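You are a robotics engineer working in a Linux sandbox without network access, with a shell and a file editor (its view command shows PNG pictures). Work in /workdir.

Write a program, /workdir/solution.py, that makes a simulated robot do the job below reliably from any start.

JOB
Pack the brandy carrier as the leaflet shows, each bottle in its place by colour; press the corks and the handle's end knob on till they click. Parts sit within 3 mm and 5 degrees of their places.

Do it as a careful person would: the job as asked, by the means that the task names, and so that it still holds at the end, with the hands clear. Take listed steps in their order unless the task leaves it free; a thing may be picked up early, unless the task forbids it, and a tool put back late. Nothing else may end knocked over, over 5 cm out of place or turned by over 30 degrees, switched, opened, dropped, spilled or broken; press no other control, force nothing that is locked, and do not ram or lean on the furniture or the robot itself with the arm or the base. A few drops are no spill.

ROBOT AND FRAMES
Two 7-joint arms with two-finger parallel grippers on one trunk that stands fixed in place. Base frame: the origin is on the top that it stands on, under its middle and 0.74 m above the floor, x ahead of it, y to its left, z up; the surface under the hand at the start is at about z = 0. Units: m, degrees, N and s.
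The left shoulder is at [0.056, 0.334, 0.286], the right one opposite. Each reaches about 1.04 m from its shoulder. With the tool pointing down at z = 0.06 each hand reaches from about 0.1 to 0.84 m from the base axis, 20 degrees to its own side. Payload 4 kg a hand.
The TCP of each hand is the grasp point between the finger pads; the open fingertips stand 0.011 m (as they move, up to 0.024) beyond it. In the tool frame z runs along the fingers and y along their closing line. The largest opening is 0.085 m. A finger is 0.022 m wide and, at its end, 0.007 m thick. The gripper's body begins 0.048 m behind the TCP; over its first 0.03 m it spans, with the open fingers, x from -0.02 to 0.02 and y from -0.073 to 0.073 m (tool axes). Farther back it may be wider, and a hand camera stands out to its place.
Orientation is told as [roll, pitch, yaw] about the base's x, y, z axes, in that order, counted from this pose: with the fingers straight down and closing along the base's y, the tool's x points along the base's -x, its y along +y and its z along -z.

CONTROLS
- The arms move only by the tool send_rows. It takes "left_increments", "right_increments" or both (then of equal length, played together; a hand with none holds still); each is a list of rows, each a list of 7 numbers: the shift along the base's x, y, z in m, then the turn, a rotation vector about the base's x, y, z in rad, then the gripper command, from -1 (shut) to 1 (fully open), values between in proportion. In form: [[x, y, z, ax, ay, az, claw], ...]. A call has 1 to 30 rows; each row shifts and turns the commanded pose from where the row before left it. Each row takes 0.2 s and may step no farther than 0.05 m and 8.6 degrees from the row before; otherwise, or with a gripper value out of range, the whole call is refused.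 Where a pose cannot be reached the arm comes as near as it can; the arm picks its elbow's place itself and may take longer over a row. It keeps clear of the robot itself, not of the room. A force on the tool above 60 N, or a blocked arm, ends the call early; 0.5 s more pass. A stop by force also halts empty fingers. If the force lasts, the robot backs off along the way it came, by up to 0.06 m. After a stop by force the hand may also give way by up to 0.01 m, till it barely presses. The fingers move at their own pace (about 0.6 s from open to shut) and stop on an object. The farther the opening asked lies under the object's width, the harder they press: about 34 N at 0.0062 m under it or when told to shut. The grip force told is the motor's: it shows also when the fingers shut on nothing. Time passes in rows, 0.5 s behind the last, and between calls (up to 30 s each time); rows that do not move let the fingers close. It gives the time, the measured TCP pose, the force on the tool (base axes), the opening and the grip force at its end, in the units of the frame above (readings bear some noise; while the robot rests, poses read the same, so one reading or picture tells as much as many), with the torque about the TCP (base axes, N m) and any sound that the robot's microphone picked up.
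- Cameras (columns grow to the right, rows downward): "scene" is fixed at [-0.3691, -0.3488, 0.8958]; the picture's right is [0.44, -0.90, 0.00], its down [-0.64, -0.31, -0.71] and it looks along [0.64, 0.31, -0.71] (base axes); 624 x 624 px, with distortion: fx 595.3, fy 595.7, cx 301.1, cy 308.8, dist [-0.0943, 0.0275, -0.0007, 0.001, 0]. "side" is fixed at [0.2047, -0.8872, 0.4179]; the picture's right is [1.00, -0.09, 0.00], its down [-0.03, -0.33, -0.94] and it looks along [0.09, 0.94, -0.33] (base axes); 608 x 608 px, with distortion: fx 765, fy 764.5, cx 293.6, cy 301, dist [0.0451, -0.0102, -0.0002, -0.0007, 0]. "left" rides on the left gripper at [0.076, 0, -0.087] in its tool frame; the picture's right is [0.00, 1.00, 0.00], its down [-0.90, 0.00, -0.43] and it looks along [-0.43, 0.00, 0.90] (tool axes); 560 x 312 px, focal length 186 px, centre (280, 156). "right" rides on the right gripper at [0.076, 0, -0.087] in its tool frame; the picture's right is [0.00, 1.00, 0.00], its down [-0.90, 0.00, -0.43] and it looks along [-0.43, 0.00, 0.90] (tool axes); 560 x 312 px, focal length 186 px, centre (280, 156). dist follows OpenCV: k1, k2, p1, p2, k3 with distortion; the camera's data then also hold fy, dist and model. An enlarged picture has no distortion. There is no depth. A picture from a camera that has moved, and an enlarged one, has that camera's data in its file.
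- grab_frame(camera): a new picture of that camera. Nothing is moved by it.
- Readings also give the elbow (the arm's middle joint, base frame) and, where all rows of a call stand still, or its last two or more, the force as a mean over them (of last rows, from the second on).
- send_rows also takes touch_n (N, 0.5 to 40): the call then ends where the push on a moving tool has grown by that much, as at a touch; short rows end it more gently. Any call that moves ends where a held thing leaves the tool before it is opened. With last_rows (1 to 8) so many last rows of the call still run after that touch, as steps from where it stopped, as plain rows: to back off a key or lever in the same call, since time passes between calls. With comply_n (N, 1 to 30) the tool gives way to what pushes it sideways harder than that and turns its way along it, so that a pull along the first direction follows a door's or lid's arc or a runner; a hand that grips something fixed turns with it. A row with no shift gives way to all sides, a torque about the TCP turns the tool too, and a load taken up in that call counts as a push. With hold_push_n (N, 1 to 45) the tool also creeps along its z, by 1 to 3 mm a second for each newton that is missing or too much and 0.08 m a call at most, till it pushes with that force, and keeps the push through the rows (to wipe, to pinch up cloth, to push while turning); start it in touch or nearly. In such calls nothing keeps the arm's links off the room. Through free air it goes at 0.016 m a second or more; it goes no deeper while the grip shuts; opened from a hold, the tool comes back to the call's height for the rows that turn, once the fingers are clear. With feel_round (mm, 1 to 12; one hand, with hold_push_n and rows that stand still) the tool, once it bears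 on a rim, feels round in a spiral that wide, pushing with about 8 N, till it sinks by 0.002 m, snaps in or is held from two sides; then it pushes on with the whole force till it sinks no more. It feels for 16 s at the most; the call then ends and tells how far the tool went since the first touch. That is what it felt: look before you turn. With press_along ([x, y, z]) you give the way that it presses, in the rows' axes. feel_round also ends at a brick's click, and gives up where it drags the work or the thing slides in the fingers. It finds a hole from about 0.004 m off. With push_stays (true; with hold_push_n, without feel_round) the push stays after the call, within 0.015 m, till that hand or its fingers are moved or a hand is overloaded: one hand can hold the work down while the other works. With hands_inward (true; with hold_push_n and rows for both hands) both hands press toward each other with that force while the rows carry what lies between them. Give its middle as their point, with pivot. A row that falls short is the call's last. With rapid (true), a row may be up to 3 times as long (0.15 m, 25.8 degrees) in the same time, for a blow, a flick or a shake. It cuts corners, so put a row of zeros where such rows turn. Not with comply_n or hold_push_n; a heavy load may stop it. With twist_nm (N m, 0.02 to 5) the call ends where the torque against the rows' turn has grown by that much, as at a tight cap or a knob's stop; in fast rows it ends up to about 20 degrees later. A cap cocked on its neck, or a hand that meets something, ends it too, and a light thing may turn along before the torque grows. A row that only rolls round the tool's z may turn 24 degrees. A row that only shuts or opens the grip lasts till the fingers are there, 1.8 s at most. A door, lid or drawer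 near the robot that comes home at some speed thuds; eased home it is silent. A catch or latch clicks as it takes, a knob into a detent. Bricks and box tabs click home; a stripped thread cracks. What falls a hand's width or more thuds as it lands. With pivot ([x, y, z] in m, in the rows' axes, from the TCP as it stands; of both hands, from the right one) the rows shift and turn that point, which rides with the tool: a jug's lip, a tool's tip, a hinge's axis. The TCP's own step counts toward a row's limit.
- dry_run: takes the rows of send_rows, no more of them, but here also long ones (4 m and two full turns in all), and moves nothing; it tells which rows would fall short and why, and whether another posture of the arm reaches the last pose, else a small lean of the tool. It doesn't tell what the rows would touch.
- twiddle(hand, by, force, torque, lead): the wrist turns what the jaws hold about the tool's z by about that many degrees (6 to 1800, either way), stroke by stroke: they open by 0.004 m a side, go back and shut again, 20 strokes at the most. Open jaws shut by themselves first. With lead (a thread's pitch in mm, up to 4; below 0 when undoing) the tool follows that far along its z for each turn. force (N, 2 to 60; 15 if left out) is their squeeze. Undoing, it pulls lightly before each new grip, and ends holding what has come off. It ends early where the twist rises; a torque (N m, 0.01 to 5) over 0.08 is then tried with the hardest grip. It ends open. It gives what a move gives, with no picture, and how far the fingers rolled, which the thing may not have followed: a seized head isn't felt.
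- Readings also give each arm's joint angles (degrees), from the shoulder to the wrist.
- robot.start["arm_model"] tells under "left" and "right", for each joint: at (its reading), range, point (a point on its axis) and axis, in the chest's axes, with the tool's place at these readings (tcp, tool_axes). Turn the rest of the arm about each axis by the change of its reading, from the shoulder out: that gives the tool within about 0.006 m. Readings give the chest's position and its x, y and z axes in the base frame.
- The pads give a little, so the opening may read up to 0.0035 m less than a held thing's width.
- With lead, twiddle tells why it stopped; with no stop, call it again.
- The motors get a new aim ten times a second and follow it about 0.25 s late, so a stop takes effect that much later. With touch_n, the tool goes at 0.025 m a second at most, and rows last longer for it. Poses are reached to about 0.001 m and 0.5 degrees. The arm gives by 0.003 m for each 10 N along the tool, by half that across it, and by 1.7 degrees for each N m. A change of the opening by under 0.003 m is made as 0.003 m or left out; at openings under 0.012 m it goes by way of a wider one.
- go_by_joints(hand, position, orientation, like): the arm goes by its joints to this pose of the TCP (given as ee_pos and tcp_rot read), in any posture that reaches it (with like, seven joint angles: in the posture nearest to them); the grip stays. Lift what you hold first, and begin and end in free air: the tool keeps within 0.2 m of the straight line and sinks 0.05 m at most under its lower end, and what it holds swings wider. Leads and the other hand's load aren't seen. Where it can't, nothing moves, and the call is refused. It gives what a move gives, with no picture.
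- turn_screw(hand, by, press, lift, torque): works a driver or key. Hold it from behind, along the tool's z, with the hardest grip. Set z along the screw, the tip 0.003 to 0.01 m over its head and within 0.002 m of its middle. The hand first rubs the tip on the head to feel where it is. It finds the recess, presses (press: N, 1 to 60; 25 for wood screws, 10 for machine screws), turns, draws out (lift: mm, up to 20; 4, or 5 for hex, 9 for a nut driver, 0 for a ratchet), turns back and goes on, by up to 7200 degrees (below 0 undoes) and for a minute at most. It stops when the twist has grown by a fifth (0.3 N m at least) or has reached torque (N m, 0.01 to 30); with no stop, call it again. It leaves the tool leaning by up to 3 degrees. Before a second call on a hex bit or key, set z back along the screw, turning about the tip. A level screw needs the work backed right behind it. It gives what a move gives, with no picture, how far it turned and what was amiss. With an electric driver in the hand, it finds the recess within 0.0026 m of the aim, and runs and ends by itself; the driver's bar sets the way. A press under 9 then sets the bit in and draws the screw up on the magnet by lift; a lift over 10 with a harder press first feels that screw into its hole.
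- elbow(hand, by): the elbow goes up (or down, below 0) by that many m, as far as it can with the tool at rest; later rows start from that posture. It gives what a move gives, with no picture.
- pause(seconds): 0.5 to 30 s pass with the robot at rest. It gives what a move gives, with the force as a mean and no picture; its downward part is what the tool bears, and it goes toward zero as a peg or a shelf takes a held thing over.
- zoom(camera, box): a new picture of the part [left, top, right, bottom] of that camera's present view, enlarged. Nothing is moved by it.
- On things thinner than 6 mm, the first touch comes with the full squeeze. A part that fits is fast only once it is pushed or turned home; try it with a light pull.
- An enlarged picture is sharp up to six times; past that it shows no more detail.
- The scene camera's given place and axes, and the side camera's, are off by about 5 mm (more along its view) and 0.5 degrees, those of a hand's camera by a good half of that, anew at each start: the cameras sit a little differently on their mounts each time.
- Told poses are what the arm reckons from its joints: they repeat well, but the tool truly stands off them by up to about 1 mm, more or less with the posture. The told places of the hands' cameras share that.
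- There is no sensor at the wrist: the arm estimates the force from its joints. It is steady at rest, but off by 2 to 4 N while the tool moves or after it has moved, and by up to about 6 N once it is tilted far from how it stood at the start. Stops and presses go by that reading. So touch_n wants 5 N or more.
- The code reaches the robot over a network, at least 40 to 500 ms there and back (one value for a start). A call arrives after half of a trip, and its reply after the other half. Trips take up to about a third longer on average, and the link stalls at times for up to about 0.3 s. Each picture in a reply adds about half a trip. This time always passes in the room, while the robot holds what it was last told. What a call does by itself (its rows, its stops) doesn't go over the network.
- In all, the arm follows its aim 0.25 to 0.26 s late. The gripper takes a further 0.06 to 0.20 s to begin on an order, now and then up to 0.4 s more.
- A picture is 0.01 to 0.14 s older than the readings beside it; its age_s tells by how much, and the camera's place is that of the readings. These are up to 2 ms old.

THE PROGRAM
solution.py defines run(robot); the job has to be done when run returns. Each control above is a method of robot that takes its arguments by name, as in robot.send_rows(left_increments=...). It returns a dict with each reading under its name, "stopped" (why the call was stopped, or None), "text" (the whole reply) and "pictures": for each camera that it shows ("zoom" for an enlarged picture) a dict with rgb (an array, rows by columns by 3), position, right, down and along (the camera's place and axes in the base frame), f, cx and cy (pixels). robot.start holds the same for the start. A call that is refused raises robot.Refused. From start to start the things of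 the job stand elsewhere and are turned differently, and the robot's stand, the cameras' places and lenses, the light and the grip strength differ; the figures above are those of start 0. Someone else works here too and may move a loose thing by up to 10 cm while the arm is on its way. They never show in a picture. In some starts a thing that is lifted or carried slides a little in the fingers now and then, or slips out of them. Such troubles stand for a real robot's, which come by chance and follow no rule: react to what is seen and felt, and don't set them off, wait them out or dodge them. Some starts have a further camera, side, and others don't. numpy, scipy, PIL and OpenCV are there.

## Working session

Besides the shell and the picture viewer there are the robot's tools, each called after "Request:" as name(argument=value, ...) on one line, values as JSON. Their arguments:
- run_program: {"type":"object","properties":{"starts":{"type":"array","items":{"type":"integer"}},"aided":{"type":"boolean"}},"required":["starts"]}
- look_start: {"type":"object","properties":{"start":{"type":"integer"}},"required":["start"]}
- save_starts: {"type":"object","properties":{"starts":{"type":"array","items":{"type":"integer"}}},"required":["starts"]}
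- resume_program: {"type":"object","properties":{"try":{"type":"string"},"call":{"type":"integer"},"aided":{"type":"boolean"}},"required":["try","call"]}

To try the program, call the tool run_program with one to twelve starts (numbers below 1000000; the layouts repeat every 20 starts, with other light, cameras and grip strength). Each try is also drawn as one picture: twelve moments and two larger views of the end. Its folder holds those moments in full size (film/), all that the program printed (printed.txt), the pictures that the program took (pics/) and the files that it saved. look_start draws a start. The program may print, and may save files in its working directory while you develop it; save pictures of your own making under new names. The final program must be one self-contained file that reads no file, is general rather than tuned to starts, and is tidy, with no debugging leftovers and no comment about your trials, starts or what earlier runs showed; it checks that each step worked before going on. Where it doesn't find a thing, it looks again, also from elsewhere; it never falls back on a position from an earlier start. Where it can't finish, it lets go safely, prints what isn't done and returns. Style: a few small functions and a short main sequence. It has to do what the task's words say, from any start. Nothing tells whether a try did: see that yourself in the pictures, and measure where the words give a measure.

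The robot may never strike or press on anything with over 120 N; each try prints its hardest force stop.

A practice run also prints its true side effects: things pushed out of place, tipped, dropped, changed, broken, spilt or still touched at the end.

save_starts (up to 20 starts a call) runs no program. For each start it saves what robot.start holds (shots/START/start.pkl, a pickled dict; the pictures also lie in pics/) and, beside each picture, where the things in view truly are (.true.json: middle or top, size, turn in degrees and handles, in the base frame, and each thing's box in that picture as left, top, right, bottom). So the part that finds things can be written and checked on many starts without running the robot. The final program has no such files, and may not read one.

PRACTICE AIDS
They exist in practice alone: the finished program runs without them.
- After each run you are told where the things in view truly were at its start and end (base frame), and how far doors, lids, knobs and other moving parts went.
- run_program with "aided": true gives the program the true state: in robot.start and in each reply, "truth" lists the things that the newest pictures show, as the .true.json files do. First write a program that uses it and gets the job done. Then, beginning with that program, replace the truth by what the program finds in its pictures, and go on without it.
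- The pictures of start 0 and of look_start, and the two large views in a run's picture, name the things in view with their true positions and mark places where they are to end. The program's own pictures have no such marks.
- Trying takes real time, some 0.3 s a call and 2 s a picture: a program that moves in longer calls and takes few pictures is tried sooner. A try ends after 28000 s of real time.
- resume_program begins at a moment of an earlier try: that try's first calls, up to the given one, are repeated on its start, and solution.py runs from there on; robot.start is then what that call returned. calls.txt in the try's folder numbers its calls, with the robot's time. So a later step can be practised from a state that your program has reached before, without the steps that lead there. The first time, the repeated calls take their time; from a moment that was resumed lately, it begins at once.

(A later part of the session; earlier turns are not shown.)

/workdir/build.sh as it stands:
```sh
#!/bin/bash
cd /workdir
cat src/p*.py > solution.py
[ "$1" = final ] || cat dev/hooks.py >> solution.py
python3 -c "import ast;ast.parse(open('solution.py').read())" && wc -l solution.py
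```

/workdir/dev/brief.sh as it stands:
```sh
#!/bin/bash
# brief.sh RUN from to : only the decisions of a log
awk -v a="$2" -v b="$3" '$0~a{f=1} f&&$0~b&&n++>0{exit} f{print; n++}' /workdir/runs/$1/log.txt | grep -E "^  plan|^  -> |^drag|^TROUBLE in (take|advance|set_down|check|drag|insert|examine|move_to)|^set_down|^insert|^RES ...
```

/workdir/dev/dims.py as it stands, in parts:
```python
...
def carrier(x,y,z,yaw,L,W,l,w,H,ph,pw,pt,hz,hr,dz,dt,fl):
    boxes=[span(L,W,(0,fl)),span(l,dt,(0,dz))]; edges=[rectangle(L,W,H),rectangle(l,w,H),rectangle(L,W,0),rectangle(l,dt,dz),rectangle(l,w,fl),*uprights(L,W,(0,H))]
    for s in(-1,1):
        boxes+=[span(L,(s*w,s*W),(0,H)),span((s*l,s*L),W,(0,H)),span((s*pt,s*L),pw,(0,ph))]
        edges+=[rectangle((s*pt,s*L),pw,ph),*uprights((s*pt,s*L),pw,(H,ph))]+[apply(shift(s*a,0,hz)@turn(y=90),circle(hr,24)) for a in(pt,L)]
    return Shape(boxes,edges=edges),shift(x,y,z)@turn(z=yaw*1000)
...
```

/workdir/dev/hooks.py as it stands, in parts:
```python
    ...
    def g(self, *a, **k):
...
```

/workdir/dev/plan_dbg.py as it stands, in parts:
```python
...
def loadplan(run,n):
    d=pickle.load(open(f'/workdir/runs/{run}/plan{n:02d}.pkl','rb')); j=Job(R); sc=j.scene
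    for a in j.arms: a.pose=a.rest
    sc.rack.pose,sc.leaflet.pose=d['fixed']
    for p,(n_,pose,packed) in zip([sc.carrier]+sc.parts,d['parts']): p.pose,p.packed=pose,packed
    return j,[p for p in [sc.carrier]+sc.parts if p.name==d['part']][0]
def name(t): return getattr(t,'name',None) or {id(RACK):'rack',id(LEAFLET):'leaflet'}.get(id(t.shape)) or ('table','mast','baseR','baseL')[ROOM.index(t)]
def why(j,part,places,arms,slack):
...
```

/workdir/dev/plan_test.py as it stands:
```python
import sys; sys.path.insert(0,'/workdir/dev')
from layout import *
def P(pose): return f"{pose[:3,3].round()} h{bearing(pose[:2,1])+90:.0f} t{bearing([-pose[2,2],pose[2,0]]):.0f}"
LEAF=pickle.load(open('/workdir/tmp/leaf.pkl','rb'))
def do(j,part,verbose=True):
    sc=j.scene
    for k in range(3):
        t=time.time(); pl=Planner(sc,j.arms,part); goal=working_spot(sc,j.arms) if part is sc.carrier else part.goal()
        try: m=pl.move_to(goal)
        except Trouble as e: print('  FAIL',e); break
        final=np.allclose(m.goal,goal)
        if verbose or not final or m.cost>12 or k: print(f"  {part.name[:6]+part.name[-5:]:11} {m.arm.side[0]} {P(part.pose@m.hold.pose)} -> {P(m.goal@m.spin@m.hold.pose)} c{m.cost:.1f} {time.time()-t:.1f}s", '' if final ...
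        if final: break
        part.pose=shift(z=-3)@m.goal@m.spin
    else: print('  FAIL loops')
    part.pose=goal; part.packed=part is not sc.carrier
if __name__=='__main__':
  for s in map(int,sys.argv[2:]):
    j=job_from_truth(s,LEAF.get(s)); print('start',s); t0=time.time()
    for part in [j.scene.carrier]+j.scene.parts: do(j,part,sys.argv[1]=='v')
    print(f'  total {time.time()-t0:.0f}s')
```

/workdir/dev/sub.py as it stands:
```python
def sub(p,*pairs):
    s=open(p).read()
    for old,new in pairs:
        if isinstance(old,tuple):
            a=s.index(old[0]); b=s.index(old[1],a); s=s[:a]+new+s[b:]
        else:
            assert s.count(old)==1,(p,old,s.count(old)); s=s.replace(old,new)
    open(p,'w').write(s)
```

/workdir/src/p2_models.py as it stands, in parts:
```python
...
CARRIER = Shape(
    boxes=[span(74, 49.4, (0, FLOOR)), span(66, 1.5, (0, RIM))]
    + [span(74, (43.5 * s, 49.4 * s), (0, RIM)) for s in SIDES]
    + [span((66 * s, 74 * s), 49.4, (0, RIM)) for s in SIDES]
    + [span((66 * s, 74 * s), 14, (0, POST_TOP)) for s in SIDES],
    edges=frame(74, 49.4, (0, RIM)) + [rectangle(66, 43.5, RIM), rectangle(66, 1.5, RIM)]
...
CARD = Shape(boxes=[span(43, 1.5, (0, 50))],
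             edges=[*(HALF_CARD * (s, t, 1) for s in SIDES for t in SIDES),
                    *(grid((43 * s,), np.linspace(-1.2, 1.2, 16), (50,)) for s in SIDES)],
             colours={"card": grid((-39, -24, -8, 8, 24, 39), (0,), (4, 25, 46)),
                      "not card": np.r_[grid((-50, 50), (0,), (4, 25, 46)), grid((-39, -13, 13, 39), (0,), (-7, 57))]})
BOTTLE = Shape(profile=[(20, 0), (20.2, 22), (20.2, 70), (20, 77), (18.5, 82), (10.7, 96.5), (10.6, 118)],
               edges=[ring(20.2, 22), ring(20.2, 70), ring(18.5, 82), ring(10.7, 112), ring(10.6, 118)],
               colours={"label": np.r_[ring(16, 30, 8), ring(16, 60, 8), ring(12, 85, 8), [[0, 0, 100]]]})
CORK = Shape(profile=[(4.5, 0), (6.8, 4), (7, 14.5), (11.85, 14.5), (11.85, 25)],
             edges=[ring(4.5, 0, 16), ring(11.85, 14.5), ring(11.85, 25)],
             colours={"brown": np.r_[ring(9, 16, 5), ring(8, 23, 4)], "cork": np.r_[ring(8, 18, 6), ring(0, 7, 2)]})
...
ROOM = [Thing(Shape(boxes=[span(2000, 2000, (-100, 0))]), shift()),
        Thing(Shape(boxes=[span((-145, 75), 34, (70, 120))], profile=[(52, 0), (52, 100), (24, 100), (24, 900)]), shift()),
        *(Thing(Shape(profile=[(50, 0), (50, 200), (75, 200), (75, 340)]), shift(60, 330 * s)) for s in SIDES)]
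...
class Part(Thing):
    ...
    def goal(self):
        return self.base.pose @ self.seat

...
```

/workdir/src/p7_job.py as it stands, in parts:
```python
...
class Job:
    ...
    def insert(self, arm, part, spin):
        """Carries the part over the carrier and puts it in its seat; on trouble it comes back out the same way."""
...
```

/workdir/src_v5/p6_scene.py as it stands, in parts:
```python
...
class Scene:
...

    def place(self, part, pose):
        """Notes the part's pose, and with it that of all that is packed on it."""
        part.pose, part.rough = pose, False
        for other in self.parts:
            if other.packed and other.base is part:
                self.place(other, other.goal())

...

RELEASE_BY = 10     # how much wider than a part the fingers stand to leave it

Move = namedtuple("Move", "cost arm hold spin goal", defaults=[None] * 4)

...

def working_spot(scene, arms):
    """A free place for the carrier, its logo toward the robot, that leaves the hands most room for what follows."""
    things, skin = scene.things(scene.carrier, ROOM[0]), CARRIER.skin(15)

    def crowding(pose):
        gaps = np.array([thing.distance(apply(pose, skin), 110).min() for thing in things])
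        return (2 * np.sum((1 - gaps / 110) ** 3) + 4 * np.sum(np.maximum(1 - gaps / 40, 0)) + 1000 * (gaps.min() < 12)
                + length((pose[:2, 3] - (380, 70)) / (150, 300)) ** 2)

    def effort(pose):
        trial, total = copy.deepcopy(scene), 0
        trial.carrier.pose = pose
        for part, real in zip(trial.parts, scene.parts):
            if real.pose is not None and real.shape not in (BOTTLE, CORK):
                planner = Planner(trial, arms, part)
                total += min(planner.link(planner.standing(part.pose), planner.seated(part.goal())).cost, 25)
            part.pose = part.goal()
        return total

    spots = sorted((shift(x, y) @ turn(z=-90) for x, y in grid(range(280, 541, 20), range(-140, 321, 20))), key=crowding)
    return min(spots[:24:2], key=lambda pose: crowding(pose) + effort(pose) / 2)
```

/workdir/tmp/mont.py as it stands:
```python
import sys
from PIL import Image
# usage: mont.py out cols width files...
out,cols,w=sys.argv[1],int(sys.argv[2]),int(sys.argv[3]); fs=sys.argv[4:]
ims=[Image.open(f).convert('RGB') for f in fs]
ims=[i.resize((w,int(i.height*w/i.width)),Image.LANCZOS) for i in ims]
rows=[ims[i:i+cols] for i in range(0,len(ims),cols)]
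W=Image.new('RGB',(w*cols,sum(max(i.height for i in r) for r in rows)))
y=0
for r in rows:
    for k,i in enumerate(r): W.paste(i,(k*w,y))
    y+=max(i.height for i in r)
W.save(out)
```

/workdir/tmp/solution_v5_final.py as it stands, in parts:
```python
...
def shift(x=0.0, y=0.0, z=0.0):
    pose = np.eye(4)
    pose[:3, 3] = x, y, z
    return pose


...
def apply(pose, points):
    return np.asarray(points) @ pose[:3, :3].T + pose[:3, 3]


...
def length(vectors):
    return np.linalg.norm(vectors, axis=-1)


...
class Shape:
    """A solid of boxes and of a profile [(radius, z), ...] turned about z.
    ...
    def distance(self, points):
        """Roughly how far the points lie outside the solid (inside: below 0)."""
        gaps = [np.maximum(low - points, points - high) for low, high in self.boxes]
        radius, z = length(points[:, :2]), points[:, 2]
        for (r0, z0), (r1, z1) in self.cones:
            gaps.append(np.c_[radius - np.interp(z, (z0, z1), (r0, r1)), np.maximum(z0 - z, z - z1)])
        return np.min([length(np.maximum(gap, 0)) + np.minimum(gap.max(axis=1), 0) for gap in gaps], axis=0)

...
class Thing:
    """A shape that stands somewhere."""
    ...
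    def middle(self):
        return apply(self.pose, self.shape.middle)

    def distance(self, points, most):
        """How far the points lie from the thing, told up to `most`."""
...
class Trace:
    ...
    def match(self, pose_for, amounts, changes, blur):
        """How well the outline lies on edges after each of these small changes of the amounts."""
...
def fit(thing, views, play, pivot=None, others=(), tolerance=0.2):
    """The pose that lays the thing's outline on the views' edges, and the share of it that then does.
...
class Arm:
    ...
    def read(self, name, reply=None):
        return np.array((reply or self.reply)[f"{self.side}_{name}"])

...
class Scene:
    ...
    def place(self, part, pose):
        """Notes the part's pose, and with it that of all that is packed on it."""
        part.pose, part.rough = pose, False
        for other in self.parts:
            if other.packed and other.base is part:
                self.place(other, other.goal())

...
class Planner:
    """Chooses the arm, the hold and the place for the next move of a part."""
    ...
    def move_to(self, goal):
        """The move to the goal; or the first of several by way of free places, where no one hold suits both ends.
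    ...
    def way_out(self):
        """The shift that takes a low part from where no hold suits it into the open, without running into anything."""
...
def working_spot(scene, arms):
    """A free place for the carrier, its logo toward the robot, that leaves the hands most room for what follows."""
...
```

```bash
cd /workdir && cat > dev/onend.py <<'EOF'
import glob, re, sys
for f in sorted(glob.glob(f"/workdir/runs/{sys.argv[1]}_start*/log.txt")):
    L = open(f).read().splitlines()
    for i, l in enumerate(L):
        m = re.match(r"  plan\d+ (\w+) pick \[(.*?)\] h(\S+) t(\S+) put \[(.*?)\] h(\S+) t(\S+)", l)
        if m and float(m[5].split()[2]) > 82 and abs(float(m[7])) == 45 and float(m[2].split()[2]) < 45:
            j = next((k for k in range(i + 1, len(L)) if L[k].startswith(("set_down", "TROUBLE"))), None)
            if j is None or L[j].startswith("TROUBLE"): continue
            e = next(k for k in range(j + 1, len(L)) if L[k].startswith("release"))
            fits = [re.search(r"fit(\d+).*share (\S+) d\[(.*?)\]", x) for x in L[j:e] if x.startswith("  fit")]
            touch = re.search(r"h(\S+) t(\S+) err\[(.*?)\] F\[(.*?)\] w(\S+)", L[e - 1])
            nxt = next((x for x in L[e + 1:] if x.startswith("  fit")), "")
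            s = re.search(r"share (\S+) d\[(.*?)\]", nxt)
            q = lambda t: " ".join(f"{float(x):.1f}" for x in t.split())
            print(f[-11:-8], "t", m[7], "fit", fits[0][1], [(x[2], q(x[3]).split()[0:5:2]) for x in fits], "touch t", touch[2], "err", q(touch[3]).split()[:3], "F", q(touch[4]), "w", touch[5], "NEXT", s and s[1])
EOF
python3 dev/onend.py 022 | tr -d "'"
```

```text
341 t -45.0 fit 46 [(0.57, [-0.0, 0.8, -0.7]), (0.86, [-2.1, 5.3, 0.5])] touch t -45.4 err [0.7, -0.5, 7.6] F -0.0 -1.0 0.0 w 50.0 NEXT 0.95
343 t -45.0 fit 39 [(0.57, [-0.0, 0.8, -0.5]), (0.86, [-1.4, 3.4, 0.3])] touch t -45.4 err [0.2, -0.6, 7.5] F -2.0 2.0 1.0 w 50.0 NEXT 0.29
343 t -45.0 fit 45 [(0.51, [-0.3, 0.2, -0.3]), (0.90, [-1.9, 3.5, 0.6])] touch t -45.6 err [-0.3, 0.2, 5.9] F -0.0 0.0 3.0 w 50.0 NEXT 0.26
343 t -45.0 fit 51 [(0.42, [-0.6, 0.1, -0.7]), (0.92, [-2.5, 4.8, 0.2])] touch t -45.0 err [0.6, -0.2, 5.0] F -0.0 1.0 1.0 w 50.0 NEXT 0.81
345 t 45.0 fit 31 [(0.83, [1.2, 1.1, -0.4]), (0.90, [0.6, 2.2, -0.7])] touch t 45.6 err [-0.1, 0.5, 8.8] F 2.0 3.0 1.0 w 49.9 NEXT 0.10
345 t -45.0 fit 40 [(0.54, [-0.5, 0.1, -0.5]), (0.89, [-1.4, 3.4, -0.3])] touch t -44.7 err [0.4, 0.2, 8.9] F -0.0 -1.0 3.0 w 49.9 NEXT 1.00
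347 t -45.0 fit 31 [(0.53, [-0.4, 0.4, -0.7]), (0.91, [-2.0, 3.6, 0.2])] touch t -45.2 err [1.2, -0.6, 6.5] F -2.0 -2.0 1.0 w 50.0 NEXT 0.15
347 t 45.0 fit 40 [(0.38, [0.7, 0.7, 0.8]), (0.92, [0.5, 2.8, 0.0])] touch t 45.0 err [-0.3, 0.2, 6.9] F -1.0 -0.0 -1.0 w 50.0 NEXT 0.22
347 t 45.0 fit 47 [(0.38, [0.6, 0.7, 0.7]), (0.93, [0.6, 2.9, -0.2])] touch t 45.5 err [0.1, -0.3, 6.0] F -0.0 -0.0 -1.0 w 50.0 NEXT 0.28
347 t 45.0 fit 56 [(0.27, [-0.4, -0.2, -0.2]), (0.92, [0.8, 3.4, 0.1])] touch t 45.2 err [-0.1, -0.0, 6.8] F 0.0 -0.0 2.0 w 50.0 NEXT 0.99
349 t 45.0 fit 29 [(0.45, [1.1, 0.8, -0.7]), (0.83, [-1.1, 4.4, -1.5])] touch t 46.7 err [0.5, -0.0, 6.2] F -2.0 0.0 5.0 w 50.2 NEXT 1.00
349 t 45.0 fit 41 [(0.88, [1.1, 1.2, 0.2]), (0.92, [0.6, 2.1, 0.1])] touch t 45.0 err [-0.5, -0.4, 7.5] F -2.0 -2.0 3.0 w 50.2 NEXT 0.17
349 t -45.0 fit 47 [(0.43, [-0.3, 0.3, -0.6]), (0.90, [-2.0, 4.5, 0.2])] touch t -45.2 err [-0.4, -0.4, 8.3] F -3.0 0.0 1.0 w 50.2 NEXT 0.29
349 t 45.0 fit 53 [(0.81, [1.2, 1.3, 0.4]), (0.91, [0.5, 2.6, 0.3])] touch t 44.9 err [0.6, -0.3, 6.2] F -1.0 0.0 4.0 w 50.2 NEXT 0.48
350 t -45.0 fit 32 [(0.38, [0.6, 0.4, 0.3]), (0.89, [-0.5, 4.9, 0.5])] touch t -45.7 err [-0.2, 0.0, 7.8] F -1.0 3.0 3.0 w 50.0 NEXT 0.99
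351 t 45.0 fit 28 [(0.41, [0.3, 0.4, -0.0]), (0.54, [-0.8, 3.8, -0.7])] touch t 45.6 err [-0.3, -0.6, 4.0] F -0.0 0.0 6.0 w 50.0 NEXT 0.75
351 t -45.0 fit 35 [(0.53, [0.1, 0.6, -0.2]), (0.82, [-1.3, 3.6, 0.6])] touch t -45.7 err [-0.0, -0.1, 5.9] F -1.0 -3.0 4.0 w 50.0 NEXT 0.18
351 t -45.0 fit 41 [(0.47, [0.4, 0.6, 0.2]), (0.89, [-2.6, 4.1, -0.1])] touch t -45.1 err [0.2, 0.2, 4.8] F 1.0 2.0 1.0 w 50.0 NEXT 0.15
351 t -45.0 fit 47 [(0.43, [0.4, 0.5, 0.1]), (0.89, [-0.1, 4.0, 0.1])] touch t -44.9 err [1.3, -0.2, 5.9] F 2.0 1.0 1.0 w 50.0 NEXT 0.36
351 t -45.0 fit 53 [(0.50, [0.4, 0.6, 0.2]), (0.91, [-2.6, 3.8, 0.5])] touch t -45.4 err [0.6, -0.8, 5.8] F 2.0 0.0 2.0 w 50.0 NEXT 0.87
353 t 45.0 fit 34 [(0.43, [0.9, 0.8, 0.3]), (0.93, [0.8, 2.6, -0.5])] touch t 45.5 err [0.3, 0.1, 7.0] F 0.0 1.0 2.0 w 49.9 NEXT 0.18
353 t 45.0 fit 43 [(0.79, [1.1, 1.2, -0.1]), (0.90, [-0.0, 3.0, -0.4])] touch t 45.4 err [0.6, -0.4, 6.9] F 1.0 0.0 1.0 w 49.9 NEXT 0.17
353 t 45.0 fit 49 [(0.22, [-0.2, -0.1, -0.1]), (0.94, [1.2, 3.2, -0.4])] touch t 45.4 err [-0.2, -0.1, 7.0] F 2.0 -1.0 3.0 w 49.9 NEXT 0.29
353 t 45.0 fit 55 [(0.83, [0.3, 0.7, 0.6]), (0.93, [-0.6, 2.3, 0.3])] touch t 45.0 err [-0.3, 0.1, 8.9] F -1.0 -0.0 2.0 w 49.9 NEXT 0.53
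357 t 45.0 fit 32 [(0.81, [1.1, 1.2, 0.3]), (0.87, [0.4, 2.6, 0.1])] touch t 44.9 err [0.9, -0.8, 7.1] F -0.0 2.0 4.0 w 50.0 NEXT 0.29
357 t -45.0 fit 38 [(0.66, [-0.5, 1.2, -1.1]), (0.93, [-2.7, 3.0, 0.5])] touch t -45.2 err [0.3, -0.1, 6.6] F -0.0 -0.0 2.0 w 50.0 NEXT 0.49
359 t 45.0 fit 54 [(0.43, [0.8, 0.7, 0.2]), (0.56, [-1.2, 3.7, 3.1])] touch t 42.0 err [0.5, -0.5, 7.3] F -1.0 -4.0 1.0 w 50.4 NEXT 0.26
359 t -45.0 fit 60 [(0.65, [-0.1, 1.3, -0.8]), (0.93, [-1.4, 2.7, -0.2])] touch t -45.3 err [0.1, 0.2, 6.2] F -3.0 -0.0 -0.0 w 50.0 NEXT 0.48
```

```bash
cd /workdir && for s in 342 359; do echo "== $s"; dev/brief.sh 022_start$s DROPPED XXXX 130 | head -64; done; grep -n "force" runs/022_start353/log.txt | cut -c1-260 | head
```

```text
== 342
DROPPED left card at [436 -95 240] h0 t-14 from [419. -175. 5.]
 -> None
 -> (([432., -79., 2.]), 'z', ([0.01, 1. , 0.]), 'y', ([-0., -0., 1.]))
 plan7 right pick [443 -126. 59] h0 t-15 put [384. 62 63] h0 t-15 c3.5
insert right left card 
RESULT ok left card
drag right card 
 503 r n1 {'hold_push_n': 10} -> [404 -74 30] h-29 t-29 
 -> (([397., -68., 2.]), 'z', ([0.01, 1. , 0.]), 'y', ([-0., -0., 1.]))
drag right card 
 548 r n1 {'hold_push_n': 10} -> [383 -72 29] h-29 t-30 
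 -> (([427., -68., 2.]), 'z', ([0.1, 1. , 0.]), 'y', ([-0., -0., 1.]))
drag right card 
 594 r n1 {'hold_push_n': 10} -> [442 -67. 28] h29 t-14 
 -> (([400., -66., 2.]), 'z', ([0.13, 0.99, 0.]), 'y', ([-0., -0., 1.]))
drag right card 
 657 l n1 {'hold_push_n': 10} -> [383 -73 26] h269 t-30 
 -> (([435., -69., 2.]), 'z', ([0.02, 1. , 0.]), 'y', ([-0., -0., 1.]))
drag right card 
 715 r n1 {'hold_push_n': 10} -> [406 -73. 29] h-30 t-29 
 -> (([400., -66., 2.]), 'z', ([0.01, 1. , 0.]), 'y', ([-0., -0., 1.]))
drag right card 
 783 l n1 {'hold_push_n': 10} -> [383 -73 26.] h269 t-30 
 -> (([436., -69., 2.]), 'z', ([-0.01, 1. , 0.]), 'y', ([0., -0., 1.]))
drag right card 
 849 r n1 {'hold_push_n': 10} -> [407 -73 30.] h-29 t-29 
 -> (([399., -67., 2.]), 'z', ([-0.03, 1. , 0.]), 'y', ([0., -0., 1.]))
!! fetch: no hold suits the right card
 -> (([399., -68., 2.]), 'z', ([-0.03, 1. , 0.]), 'y', ([0., -0., 1.]))
drag right card 
 992 l n1 {'hold_push_n': 10} -> [380 -74. 26] h-90 t-29 
 -> (([435., -69., 2.]), 'z', ([-0.03, 1. , 0.]), 'y', ([0., -0., 1.]))
drag right card 
 1065 l n1 {'hold_push_n': 10} -> [396 -76 29] h240 t-30 
 -> (([404., -68., 2.]), 'z', ([-0.01, 1. , -0]), 'y', ([0.02, 0.01, 1.]))
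 -> (([404., -68., 2.]), 'z', ([-0.01, 1. , 0.]), 'y', ([0., -0., 1.]))
 -> (([404., -68., 2.]), 'z', ([-0.01, 1. , 0.]), 'y', ([0., -0., 1.]))
 -> (([404., -68., 2.]), 'z', ([-0.01, 1. , 0.]), 'y', ([0., -0., 1.]))
RESULT FAILED right card
== 359
DROPPED left card at [443. -175 239] h-0 t-14 from [418. -175. 4.]
 -> (([419., -176., 30.]), 'z', ([0. , 0.03, 1.]), 'y', ([-0. , 1. , -0]))
 plan5 right pick [443 -174 61] h0 t-15 put [425. 102 63] h-0 t-15 c4.3
insert right left card 
RESULT ok left card
 plan6 right pick [443 -126. 59] h0 t-15 put [426 57 63] h-1 t-15 c3.6
DROPPED right card at [443 -126 240] h0 t-15 from [419. -125. 4.]
 -> (([418., -98., 15.]), 'z', ([-0.01, 0.84, -0]), 'y', ([0. , 0.54, 0]))
drag right card 
 500 r n1 {'hold_push_n': 10} -> [435. -105 43] h29 t0 
 -> (([411., -80., 2.]), 'z', ([-0., 1., 0.]), 'y', ([0., -0., 1.]))
drag right card 
 557 l n1 {'hold_push_n': 10} -> [428 -85 26] h269 t0 
 -> (([399., -78., 2.]), 'z', ([-0.01, 1. , 0.]), 'y', ([0., -0., 1.]))
drag right card 
 627 l n1 {'hold_push_n': 10} -> [383 -61 26] h-59 t0 
 -> (([383., -62., 2.]), 'z', ([0.02, 1. , 0.]), 'y', ([-0., -0., 1.]))
drag right card 
 682 r n1 {'hold_push_n': 10} -> [397 -73 28] h-30 t0 
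 -> (([377., -53., 2.]), 'z', ([0.02, 1. , 0.]), 'y', ([-0., -0., 1.]))
drag right card 
 749 l n1 {'hold_push_n': 10} -> [391 -67 26] h-30 t0 
 -> (([375., -52., 2.]), 'z', ([0.01, 1. , 0.]), 'y', ([-0., -0., 1.]))
drag right card 
 817 l n1 {'hold_push_n': 10} -> [390 -66 27] h-59 t1 
 -> (([375., -51., 2.]), 'z', ([-0., 1., 0.]), 'y', ([0., -0., 1.]))
drag right card 
 897 l n1 {'hold_push_n': 10} -> [388 -64 26] h-59 t0 
 -> (([375., -50., 2.]), 'z', ([-0.02, 1. , 0.]), 'y', ([0., -0., 1.]))
!! fetch: no hold suits the right card
 -> (([375., -50., 2.]), 'z', ([-0.02, 1. , 0.]), 'y', ([0., -0., 1.]))
drag right card 
 1091 l n1 {'hold_push_n': 10} -> [390 -64 24] h30 t0 
 -> (([365., -25., 2.]), 'z', ([-0.17, 0.99, 0.]), 'y', ([0., -0., 1.]))
drag right card 
 1145 l n1 {'hold_push_n': 10} -> [381 -67 29] h240 t-30 
 -> (([387., -57., 2.]), 'z', ([-0.22, 0.98, 0.]), 'y', ([0., -0., 1.]))
drag right card 
 1201 r n1 {'hold_push_n': 10} -> [377 -72 27] h-30 t-30 
 -> (([399., -36., 2.]), 'z', ([-0.12, 0.99, 0.]), 'y', ([0., -0., 1.]))
drag right card 
 1261 l n1 {'hold_push_n': 10} -> [390 -77 29] h240 t-30 
 -> (([392., -72., 2.]), 'z', ([-0.12, 0.99, 0.]), 'y', ([0., -0., 1.]))
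drag right card 
 1326 r n1 {'hold_push_n': 10} -> [456 -35 30] h-30 t-30 
 -> (([440., -36., 2.]), 'z', ([0.17, 0.99, 0.]), 'y', ([-0., -0., 1.]))
drag right card 
 1389 r n1 {'hold_push_n': 10} -> [459 -27 27] h-30 t-29 
 -> (([427., -56., 2.]), 'z', ([0.48, 0.88, 0.]), 'y', ([-0., -0., 1.]))
drag right card 
 1449 l n1 {'hold_push_n': 10} -> [350. -43 29] h239 t-30 
 -> (([359., -35., 2.]), 'z', ([0.48, 0.88, 0.]), 'y', ([-0., -0., 1.]))
!! fetch: no hold suits the right card
 -> (([358., -34., 3.]), 'z', ([0.48, 0.88, -0]), 'y', ([0.03, -0. , 1.]))
drag right card 
 1636 r n1 {'hold_push_n': 10} -> [378 -44 27] h-30 t-29 
 -> (([334., -19., 2.]), 'z', ([0.52, 0.86, 0.]), 'y', ([-0., -0., 1.]))
drag right card 
 1702 l n1 {'hold_push_n': 10} -> [322 -13 26] h269 t-15 
 -> (([366., -42., 2.]), 'z', ([0.52, 0.85, 0.]), 'y', ([-0., -0., 1.]))
drag right card 
 1762 r n1 {'hold_push_n': 10} -> [387 -58 27] h-30 t-30 
 -> (([345., -27., 2.]), 'z', ([0.48, 0.88, 0]), 'y', ([-0.01, -0.01, 1.]))
drag right card 
47:  153.4 r n2 {'touch_n': 7} -> [340.5 149.4 167.3] h0.1 t-0.3 err[ 0.6 -0.4 10.7 -0.2  0.   0.1] F[ 0.  0. -1.] w7.9 g35 e31  stopped in row 1: the force on the tool changed by as mu 
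140:  356.6 r n1 {'touch_n': 7} -> [ 505.8 -272.9   32.8] h-0.0 t-15.0 err[ 0.8 -0.1 14.6  0.  -0.1 -0.1] F[1. 1. 1.] w0.0 g28 e8  stopped in row 1: the force on the tool changed by as mu 
142:  365.6 r n2  -> [ 483.7 -318.    36.4] h1.4 t-3.8 err[ 76.2  53.  -62.6   3.2 -11.2   1.1] F[ 1. -0. -1.] w0.0 g28 e15  stopped in row 7: the force on the tool passed its limit stops so far: 2, the hardest at 66 N
199:  549.7 r n2 {'touch_n': 7} -> [323.7  -3.8  22.6] h135.0 t0.2 err[-0.   0.1  7.4 -0.  -0.1  0. ] F[1. 0. 3.] w49.9 g35 e86  stopped in row 1: the force on the tool changed by as mu stops so far: 2, the hardest at 66 N
216:  589.1 r n2 {'touch_n': 7} -> [ 660.5 -201.1   86.1] h90.2 t45.5 err[0.3 0.1 7.  0.2 0.1 0.1] F[0. 1. 2.] w49.9 g35 e116  stopped in row 2: the force on the tool changed by as mu stops so far: 2, the hardest at 66 N
276:  777.4 r n2 {'touch_n': 7} -> [ 456.3 -136.    22.1] h-45.3 t0.1 err[ 0.5 -0.2  7.2 -0.1 -0.  -0.3] F[ 1. -1.  2.] w49.9 g35 e80  stopped in row 1: the force on the tool changed by as mu stops so far: 2, the hardest at 66 N
292:  811.9 r n2 {'touch_n': 7} -> [355.7 -35.3  86.3] h134.9 t45.4 err[ 0.6 -0.4  6.9 -0.   0.2 -0.3] F[1. 0. 1.] w49.9 g34 e109  stopped in row 2: the force on the tool changed by as mu stops so far: 2, the hardest at 66 N
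352:  990.1 r n2 {'touch_n': 7} -> [384.5 -84.8  85.3] h-44.8 t45.4 err[-0.2 -0.1  7.   0.1 -0.1  0.1] F[ 2. -1.  3.] w49.9 g35 e138  stopped in row 2: the force on the tool changed by as mu stops so far: 2, the hardest at 66 N
413:  1184.7 r n2 {'touch_n': 7} -> [334.1 -14.7  86.4] h134.9 t45.0 err[-0.3  0.1  8.9  0.   0.3  0.1] F[-1. -0.  2.] w49.9 g35 e257  stopped in row 1: the force on the tool changed by as mu stops so far: 2, the hardest at 66 N
430:  1241.4 l n2 {'touch_n': 7} -> [459.9 393.4  58.2] h269.9 t48.4 err[-0.1 -0.2 10.6  0.2 -0.5 -0.1] F[-1. -1.  1.] w2.9 g30 e142  stopped in row 2: the force on the tool changed by as mu stops so far: 2, the hardest at 66 N
```

```bash
cd /workdir && sed -n 128,146p runs/022_start353/log.txt | cut -c1-330; python3 tmp/mont.py tmp/m.jpg 3 560 runs/022_start342/film/11* runs/022_start359/film/11* runs/022_start353/film/04*; ls runs/022_start342 | tr '\n' ' ' | cut -c1-600
```

```text
check left card
  334.9 r n1  -> [317.  241.3 108.4] h180.4 t-24.5 err[-0.1 -0.2  0.4  0.2  0.1  0.1] F[ 0. -1. -1.] w12.8 g0 e100   
  fit24 carrier share 0.79 d[-0.11  1.16 -0.23  0.    0.   -0.24] at [343.16 219.17  -0.02] yaw -90.0 cpu 0.5
  fit25 carrier share 0.78 d[-0.12  1.18 -0.24  0.    0.   -0.26] at [343.19 219.18  -0.03] yaw -90.0 cpu 0.6
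  fit26 left card share 0.98 d[-0.71  0.13  0.67 -0.81 -0.78  0.22] at [342.8  241.46   8.65] yaw 0.2 cpu 0.2
RESULT ok left card
pack right card
fetch right card
move_to 
drag right card 
  344.6 r n1  -> [317.  241.4 107.7] h180.3 t-24.5 err[ 0.2 -0.1 -0.1  0.  -0.1 -0. ] F[ 0. -1. -1.] w0.0 g29 e100   
  353.1 r n28  -> [ 505.  -272.8   68.5] h0.1 t-15.1 err[-0.1  0.7 -0.5  0.1  0.1  0.1] F[-0. -0.  0.] w0.0 g28 e8   
  356.6 r n1 {'touch_n': 7} -> [ 505.8 -272.9   32.8] h-0.0 t-15.0 err[ 0.8 -0.1 14.6  0.  -0.1 -0.1] F[1. 1. 1.] w0.0 g28 e8  stopped in row 1: the force on the tool changed by as mu 
  363.7 r n1 {'hold_push_n': 10} -> [ 485.1 -317.4   32.2] h0.7 t-7.4 err[76.9 53.1 -0.6  1.5 -7.6  0.6] F[ 2.  1. -1.] w0.0 g28 e11  stopped in row 3: the arm was blocked (hand on something stops so far: 1
  365.6 r n2  -> [ 483.7 -318.    36.4] h1.4 t-3.8 err[ 76.2  53.  -62.6   3.2 -11.2   1.1] F[ 1. -0. -1.] w0.0 g28 e15  stopped in row 7: the force on the tool passed its limit stops so far: 2, the hardest at 66 N
examine right card
  367.1 r n1  -> [ 484.  -318.5   35.9] h1.6 t-4.3 err[ 0.3 -0.5 -0.5 -0.5  0.5  0.2] F[ 0.  1. -0.] w84.7 g0 e14   stops so far: 2, the hardest at 66 N
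  369.9 r n7  -> [ 388.5 -370.1  194.4] h0.0 t-10.2 err[-0.6 -0.1 -0.   0.3  0.2  0. ] F[-1.  0. -0.] w84.7 g0 e6   stops so far: 2, the hardest at 66 N
  370.8 r n1  -> [ 389.8 -369.4  194.7] h0.0 t-10.0 err[ 0.7  0.6  0.3 -0.2  0.   0. ] F[-1. -0. -1.] w84.7 g0 e6   stops so far: 2, the hardest at 66 N
calls.txt film film.png fit005.pkl fit006.jpg fit006.pkl fit007.jpg fit007.pkl fit008.pkl fit009.jpg fit009.pkl fit011.jpg fit011.pkl fit013.jpg fit013.pkl fit014.jpg fit014.pkl fit015.jpg fit015.pkl fit016.pkl fit017.jpg fit017.pkl fit018.jpg fit018.pkl fit020.jpg fit020.pkl fit022.jpg fit022.pkl fit024.jpg fit024.pkl fit026.jpg fit026.pkl fit028.jpg fit028.pkl fit029.jpg fit029.pkl fit030.jpg fit030.pkl fit031.jpg fit031.pkl fit032.jpg fit032.pkl fit033.jpg fit033.pkl fit034.jpg fit034.pkl fit035.jpg fit035.pkl fit036.jpg fit036.pkl fit037.jpg fit037.pkl fit038.pkl fit039.jpg fit039.pkl fit0
```

View /workdir/tmp/m.jpg

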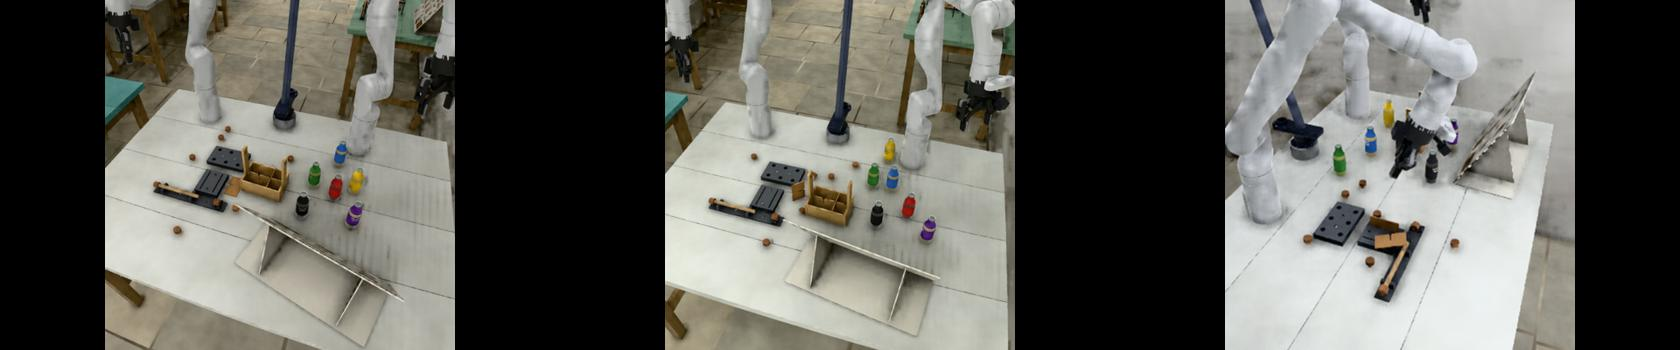

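```bash
cd /workdir && python3 - <<'EOF'
import glob,re
tot=0
for f in sorted(glob.glob("runs/0*/log.txt")):
    L=open(f).read().splitlines(); part=None; last=None; ctx=None
    for i,l in enumerate(L):
        if l.startswith("take "): part=l[5:]; t0=None
        if not l.startswith(" "): ctx=l.split()[0] if l else ctx
        m=re.match(r"  ([\d.]+) [lr] n(\d+).*?-> \[(.*?)\]",l)
        if m:
            if "left the tool" in l and "INDUCED" not in l:
                q=lambda t:[round(float(x)) for x in t.split()]
                print(f[5:17],part,ctx,"from",q(last[3]),"to",q(m[3]),"dt %.1f"%(float(m[1])-float(last[1])),re.search(r"row \d+",l)[0], "g",re.search(r" g(\d+)",last.string)[1])
            last=m
EOF
```

```text
009_start1/l right red bottle's cork  insert from [383, -268, 35] to [382, -191, 220] dt 2.8 row 11 g 32
010_start4/l left card  insert from [390, -124, 58] to [390, -125, 162] dt 1.2 row 4 g 33
010_start4/l left knob  take from [502, -34, 49] to [501, -34, 103] dt 1.0 row 2 g 38
011_start12/ left purple bottle's cork  insert from [111, -232, 35] to [94, -182, 261] dt 4.0 row 1 g 21
011_start5/l left black bottle  insert from [425, 152, 122] to [426, 151, 222] dt 1.3 row 4 g 37
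011_start5/l left purple bottle  insert from [354, 330, 125] to [354, 330, 231] dt 1.6 row 4 g 37
012_start19/ left black bottle  insert from [416, 253, 123] to [415, 253, 214] dt 1.2 row 4 g 38
012_start35/ right left card  insert from [348, -175, 61] to [342, -10, 240] dt 4.9 row 2 g 36
014_start105 left black bottle  insert from [425, 154, 124] to [425, 154, 216] dt 1.3 row 4 g 36
014_start109 right right card  insert from [444, -275, 60] to [444, -276, 165] dt 1.5 row 4 g 17
014_start115 right right card  insert from [394, -124, 61] to [382, -74, 241] dt 2.5 row 1 g 20
014_start118 left yellow bottle's cork  insert from [122, -226, 39] to [128, -172, 223] dt 2.9 row 1 g 42
015_start209 left red bottle  insert from [468, 136, 122] to [467, 135, 243] dt 1.6 row 5 g 27
017_start301 left left card  set_down from [606, -200, 23] to [605, -198, 154] dt 1.6 row 5 g 34
017_start303 left right card  set_down from [461, 140, 21] to [461, 140, 130] dt 1.7 row 4 g 36
017_start306 right left card  insert from [402, -187, 64] to [402, -185, 173] dt 1.2 row 4 g 30
018_start321 left blue bottle's cork  insert from [96, -117, 38] to [160, -96, 224] dt 2.6 row 1 g 44
018_start336 right blue bottle  set_down from [622, -252, 30] to [621, -252, 139] dt 1.7 row 6 g 37
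018_start336 left yellow bottle  insert from [384, 340, 122] to [385, 340, 224] dt 1.3 row 4 g 38
018_start336 left yellow bottle  insert from [388, 340, 122] to [388, 339, 216] dt 1.2 row 4 g 38
018_start339 right blue bottle  set_down from [200, 90, 34] to [200, 89, 106] dt 2.0 row 5 g 43
019_start415 left red bottle  insert from [387, 345, 124] to [387, 345, 215] dt 1.3 row 4 g 44
019_start415 left yellow bottle  insert from [277, 380, 124] to [278, 380, 231] dt 1.3 row 4 g 44
019_start418 right right card  insert from [444, -225, 60] to [444, -225, 164] dt 1.5 row 4 g 34
019_start418 left black bottle  insert from [355, 19, 123] to [355, 18, 222] dt 1.7 row 4 g 39
020_start430 right yellow bottle's cork  insert from [308, -388, 38] to [416, -300, 223] dt 3.7 row 1 g 45
```

```bash
cd /workdir && export OMP_NUM_THREADS=1 OPENBLAS_NUM_THREADS=1 && cat dev/plan_dbg.py | head -30; ls runs/022_start342/plan* runs/022_start359/plan* | tr '\n' ' ' | sed 's/runs\/022_//g'
```

```text
import sys; sys.path.insert(0,'/workdir/dev')
from plan_test import *
def loadplan(run,n):
    d=pickle.load(open(f'/workdir/runs/{run}/plan{n:02d}.pkl','rb')); j=Job(R); sc=j.scene
    for a in j.arms: a.pose=a.rest
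    sc.rack.pose,sc.leaflet.pose=d['fixed']
    for p,(n_,pose,packed) in zip([sc.carrier]+sc.parts,d['parts']): p.pose,p.packed=pose,packed
    return j,[p for p in [sc.carrier]+sc.parts if p.name==d['part']][0]
def name(t): return getattr(t,'name',None) or {id(RACK):'rack',id(LEAFLET):'leaflet'}.get(id(t.shape)) or ('table','mast','baseR','baseL')[ROOM.index(t)]
def why(j,part,places,arms,slack):
    th=j.scene.things(part)
    for arm in arms:
        for k,h in enumerate(part.kind.holds):
            ch=[[p@s@h.pose for p in places] for s in part.kind.spins]; st=[max(map(arm.strain,c)) for c in ch]; res=[]
            for i in np.argsort(st):
                if st[i]==np.inf: break
                g=room(hand_points(round(h.width+slack)),ch[i]+raised(ch[i][-1],15,35,65,110),th,12); res.append((g.min(),st[i],i,name(th[g.argmin()])))
            if res: g,s_,i,nm=max(res); print(f'   {arm.side[0]} hold{k} {P(ch[i][-1])} strain {s_:.1f} gap {g:.1f} {nm}')
def diag(j,part):
    k=part.kind; sc=j.scene; arms={sc.rod:j.arms[1:],sc.knob:j.arms[:1]}.get(part,j.arms)
    print(part.name,'picks'); why(j,part,raised(part.pose,180,45,0),j.arms,k.slack)
    print(' puts'); why(j,part,[part.goal()@p for p in (k.above,*itertools.chain(*k.legs),shift())],arms,RELEASE_BY)
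    do(j,part)
if __name__=='__main__':
    for a in sys.argv[1:]:
        run,n=a.split(':'); diag(*loadplan(run,int(n)))
start342/plan02.pkl start342/plan04.pkl start342/plan05.pkl start342/plan07.pkl start342/plan08.pkl start342/plan09.pkl start342/plan10.pkl start342/plan11.pkl start342/plan12.pkl start342/plan13.pkl start342/plan14.pkl start342/plan16.pkl start342/plan17.pkl start342/plan18.pkl start342/plan20.pkl start342/plan22.pkl start342/plan24.pkl start359/plan02.pkl start359/plan03.pkl start359/plan05.pkl start359/plan06.pkl start359/plan08.pkl start359/plan09.pkl start359/plan10.pkl start359/plan11.pkl start359/plan12.pkl start359/plan13.pkl start359/plan14.pkl start359/plan16.pkl start359/plan17.pkl start359/plan18.pkl start359/plan19.pkl start359/plan20.pkl start359/plan21.pkl start359/plan22.pkl start359/plan24.pkl start359/plan25.pkl start359/plan26.pkl start359/plan27.pkl start359/plan28.pkl start359/plan29.pkl start359/plan30.pkl start359/plan32.pkl start359/plan33.pkl 
```

```bash
cd /workdir && export OMP_NUM_THREADS=1 OPENBLAS_NUM_THREADS=1 && ./build.sh >/dev/null && cat > tmp/tspot.py <<'EOF'
import sys; sys.path.insert(0,'/workdir/dev')
from plan_dbg import *
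for run,n in ("022_start342",8),("022_start342",9),("022_start359",8),("022_start359",9),("022_start359",10):
    j,part=loadplan(run,n); sc=j.scene
    skin=apply(part.pose,part.shape.skin(8))
    print(run,n,"card",part.middle().round(),"carrier",sc.carrier.pose[:2,3].round(),"gap",sc.carrier.distance(skin,200).min().round())
    spot=working_spot(sc,j.arms); mv=Planner(sc,j.arms,sc.carrier).move_to(spot); sc.place(sc.carrier,spot)
    pl=Planner(sc,j.arms,part); m=pl.move_to(part.goal())
    print("   spot",spot[:2,3],"move",mv is not None,"gap",sc.carrier.distance(skin,200).min().round(),"card move",m and round(m.cost), "" if m else pl.way_out().round())
EOF
python3 tmp/tspot.py
```

```text
022_start342 8 card [432. -79.   2.] carrier [361.  40.] gap 20.0
   spot [360.  80.] move True gap 60.0 card move None [-28.  28.   0.]
022_start342 9 card [397. -68.   2.] carrier [361.  40.] gap 9.0
   spot [360.  80.] move True gap 49.0 card move None [20. 35.  0.]
022_start359 8 card [418. -98.  15.] carrier [403.  81.] gap 82.0
   spot [400. 100.] move True gap 102.0 card move None [-35.  20.   0.]
022_start359 9 card [411. -80.   2.] carrier [403.  81.] gap 61.0
   spot [400. 100.] move True gap 81.0 card move None [40. 69.  0.]
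022_start359 10 card [399. -78.   2.] carrier [403.  81.] gap 59.0
   spot [400. 100.] move True gap 78.0 card move None [-57.  57.   0.]
```

```bash
cd /workdir && export OMP_NUM_THREADS=1 OPENBLAS_NUM_THREADS=1 && cat > tmp/tdiag.py <<'EOF'
import sys; sys.path.insert(0,'/workdir/dev')
from plan_dbg import *
for run,n in ("022_start359",13),("022_start342",9):
    j,part=loadplan(run,n); sc=j.scene
    print(run,n,"card",part.middle().round(),[(p.name[:6],p.pose[:2,3].round().tolist()) for p in sc.parts if p.shape is CORK and p.pose is not None and length(p.pose[:2,3]-part.middle()[:2])<150])
    why(j,part,[shift(z=h)@part.pose for h in (180,45,0)],j.arms,24)
EOF
python3 tmp/tdiag.py; grep -n "^drag" -A7 runs/022_start359/log.txt | sed -n 25,50p | cut -c1-170; ls runs/022_start359/fit0[34]*.jpg | tr '\n' ' '
```

```text
022_start359 13 card [375. -52.   2.] [('black ', [264.0, -24.0]), ('purple', [412.0, -48.0])]
   l hold9 [353. -51.  19.] h179 t0 strain 1.2 gap -3.4 carrier
   l hold10 [397. -52.  19.] h-1 t0 strain 0.2 gap -5.4 carrier
   l hold11 [397. -52.  19.] h179 t0 strain 1.2 gap -5.4 carrier
   l hold12 [353. -51.  19.] h-1 t0 strain 0.2 gap -3.4 carrier
   l hold13 [334. -51.  21.] h179 t-45 strain 3.6 gap -3.8 rack
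   r hold9 [353. -51.  19.] h179 t0 strain 1.6 gap -3.4 carrier
   r hold10 [397. -52.  19.] h-1 t0 strain 0.3 gap -5.4 carrier
   r hold11 [397. -52.  19.] h179 t0 strain 1.6 gap -5.4 carrier
   r hold12 [353. -51.  19.] h-1 t0 strain 0.5 gap -3.4 carrier
   r hold14 [416. -52.  21.] h-1 t-45 strain 1.0 gap -4.1 carrier
   r hold15 [416. -52.  21.] h179 t45 strain 3.0 gap -4.1 carrier
022_start342 9 card [397. -68.   2.] [('red bo', [500.0, -20.0])]
   l hold9 [375. -68.  19.] h180 t0 strain 1.2 gap -6.1 rack
   l hold10 [419. -68.  19.] h-0 t0 strain 0.2 gap -6.4 rack
   l hold11 [419. -68.  19.] h180 t0 strain 1.2 gap -6.4 rack
   l hold12 [375. -68.  19.] h-0 t0 strain 0.2 gap -6.1 rack
   l hold13 [356. -68.  21.] h180 t-45 strain 3.5 gap -5.3 carrier
   r hold9 [375. -68.  19.] h180 t0 strain 1.7 gap -6.1 rack
   r hold10 [419. -68.  19.] h-0 t0 strain 0.3 gap -6.4 rack
   r hold11 [419. -68.  19.] h180 t0 strain 1.7 gap -6.4 rack
   r hold12 [375. -68.  19.] h-0 t0 strain 0.4 gap -6.1 rack
222-  629.8 l n2  -> [377.4 -56.7  75.2] h-60.2 t-0.5 err[-3.6  2.6 -5.3  0.4  0.2 -0.2] F[-2. -1. -2.] w0.0 g22 e31   
223-examine right card
--
233:drag right card 
234-  671.9 r n1  -> [310.6 -38.8 178.6] h29.9 t-10.2 err[ 0.7  0.3 -0.3  0.   0.2 -0.1] F[-4. -1. -1.] w0.0 g22 e43   
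235-  676.7 r n13  -> [ 427.8 -106.5   50.7] h-30.0 t0.4 err[ 1.1 -0.1  0.2 -0.1 -0.4  0. ] F[-3. -0.  2.] w0.0 g22 e4   
236-  678.4 r n1 {'touch_n': 7} -> [ 428.  -106.2   43.9] h-30.0 t0.4 err[ 0.2  0.3 24.2 -0.1  0.  -0. ] F[-3. -0.  2.] w0.0 g22 e4  stopped in row 5: the force on the to
237-  682.2 r n1 {'hold_push_n': 10} -> [397.4 -73.3  28.4] h-30.2 t0.3 err[  3.3  -1.  -15.5   0.3  -0.1  -0.2] F[-2. -4. 10.] w0.0 g17 e2   
238-  685.0 r n2  -> [388.6 -72.   75.6] h-29.9 t-0.3 err[-4.1  0.4 -4.9 -0.2  0.5  0.1] F[-2.  0. -1.] w0.0 g22 e3   
239-examine right card
240-  686.6 r n1  -> [388.7 -72.   75.7] h-30.0 t-0.3 err[ 0.1  0.   0.1  0.1 -0.  -0.1] F[-3.  0. -1.] w85.3 g0 e3   
--
248:drag right card 
249-  733.8 r n34  -> [ 260.8 -489.4  380.1] h-40.3 t10.0 err[ 0.8  0.6  0.1  0.2 -0.2 -0.3] F[-4. -0. -1.] w85.3 g0 e44   
250-  734.6 l n1  -> [259.8 490.8 379.2] h39.8 t10.0 err[0.5 0.4 0.  0.  0.1 0. ] F[-3. -1. -1.] w0.0 g22 e64   
251-  744.3 l n34  -> [421.9 -97.7  51.5] h-30.2 t0.1 err[ 1.  -0.2  1.  -0.1 -0.1 -0.2] F[-2.  0. -1.] w0.0 g22 e17   
252-  746.0 l n1 {'touch_n': 7} -> [421.4 -96.7  42. ] h-30.2 t-0.0 err[-0.5  1.  21.5  0.1  0.1 -0. ] F[-2.  0.  1.] w0.0 g22 e18  stopped in row 6: the force on the too
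253-  749.8 l n1 {'hold_push_n': 10} -> [391.9 -67.8  26.7] h-30.1 t0.8 err[  4.4  -5.  -15.3  -0.7  -0.5   0.1] F[ 2. -6.  9.] w0.0 g17 e17   
254-  751.8 l n2  -> [382.1 -59.   73.1] h-30.1 t-0.6 err[-4.8  4.5 -7.4  0.6  0.3 -0.1] F[-2. -1. -1.] w0.0 g21 e18   
255-examine right card
--
265:drag right card 
266-  801.4 r n34  -> [ 259.9 -489.2  379.5] h-39.9 t10.1 err[-0.1  0.8 -0.5  0.2 -0.3  0.1] F[-2. -0. -2.] w85.3 g0 e48   
267-  802.2 l n1  -> [259.8 489.2 379.8] h39.9 t9.6 err[ 0.5 -0.1 -0.2 -0.1  0.2 -0.1] F[-3. -1. -1.] w0.0 g22 e69   
268-  811.8 l n34  -> [420.4 -95.3  49.8] h-59.9 t0.2 err[ 1.1  0.4 -0.7 -0.  -0.4  0.1] F[-2. -1.  0.] w0.0 g22 e26   
269-  813.6 l n1 {'touch_n': 7} -> [420.5 -95.6  42.1] h-59.9 t0.2 err[ 0.1 -0.3 23.3  0.   0.   0. ] F[-2. -1.  0.] w0.0 g22 e26  stopped in row 6: the force on the tool
runs/022_start359/fit030.jpg runs/022_start359/fit031.jpg runs/022_start359/fit032.jpg runs/022_start359/fit033.jpg runs/022_start359/fit034.jpg runs/022_start359/fit035.jpg runs/022_start359/fit036.jpg runs/022_start359/fit037.jpg runs/022_start359/fit039.jpg runs/022_start359/fit040.jpg runs/022_start359/fit041.jpg runs/022_start359/fit042.jpg runs/022_start359/fit043.jpg runs/022_start359/fit044.jpg runs/022_start359/fit045.jpg runs/022_start359/fit046.jpg runs/022_start359/fit048.jpg runs/022_start359/fit049.jpg 
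```

```bash
cd /workdir && export OMP_NUM_THREADS=1 OPENBLAS_NUM_THREADS=1 && cp -r src src_v6 && python3 - <<'EOF'
import sys; sys.path.insert(0, "/workdir/dev")
from sub import sub
sub("/workdir/src/p6_scene.py",
 ('''def working_spot(scene, arms):
    """A free place for the carrier, its logo toward the robot, that leaves the hands most room for what follows."""
    things, skin = scene.things(scene.carrier, ROOM[0]), CARRIER.skin(15)
''', '''def working_spot(scene, arms):
    """A free place for the carrier, its logo toward the robot, that leaves the hands most room for what follows."""
    things = [thing for thing in scene.things(scene.carrier, ROOM[0]) if not getattr(thing, "packed", False)]
    things += [Thing(ELBOW_ROOM, shift(*card.middle())) for card in scene.fallen_cards()]
    skin = CARRIER.skin(15)
'''),
 ('''    def place(self, part, pose):''', '''    def fallen_cards(self):
        return [part for part in self.things() if part.shape is CARD and part.pose[2, 2] < 0.9]

    def place(self, part, pose):'''),
 ('''RELEASE_BY = 10     # how much wider than a part the fingers stand to leave it
''', '''RELEASE_BY = 10     # how much wider than a part the fingers stand to leave it
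ELBOW_ROOM = Shape(profile=[(130, -30), (130, 60)])     # what a hand needs round a fallen card
'''))
EOF
./build.sh > /dev/null; cat >> tmp/tspot.py <<'EOF'
    for p in sc.parts:
        if not p.packed and p.shape in (BOTTLE, CORK, CARD): p.pose = p.goal()
    for p in sc.parts[-2:]:
        try: m = Planner(sc, j.arms, p).move_to(p.goal()); print("     ", p.name, m and round(m.cost)); p.pose = p.goal()
        except Trouble as t: print("     ", t)
EOF
python3 tmp/tspot.py
```

```text
022_start342 8 card [432. -79.   2.] carrier [361.  40.] gap 20.0
   spot [300.  80.] move True gap 72.0 card move None [-28.  28.   0.]
      handle rod 4
      end knob 7
022_start342 9 card [397. -68.   2.] carrier [361.  40.] gap 9.0Traceback (most recent call last):
  File "/workdir/tmp/tspot.py", line 8, in <module>
    pl=Planner(sc,j.arms,part); m=pl.move_to(part.goal())
                                  ~~~~~~~~~~^^^^^^^^^^^^^
  File "p6", line 233, in move_to
Trouble: there is no room at the right card's place
```

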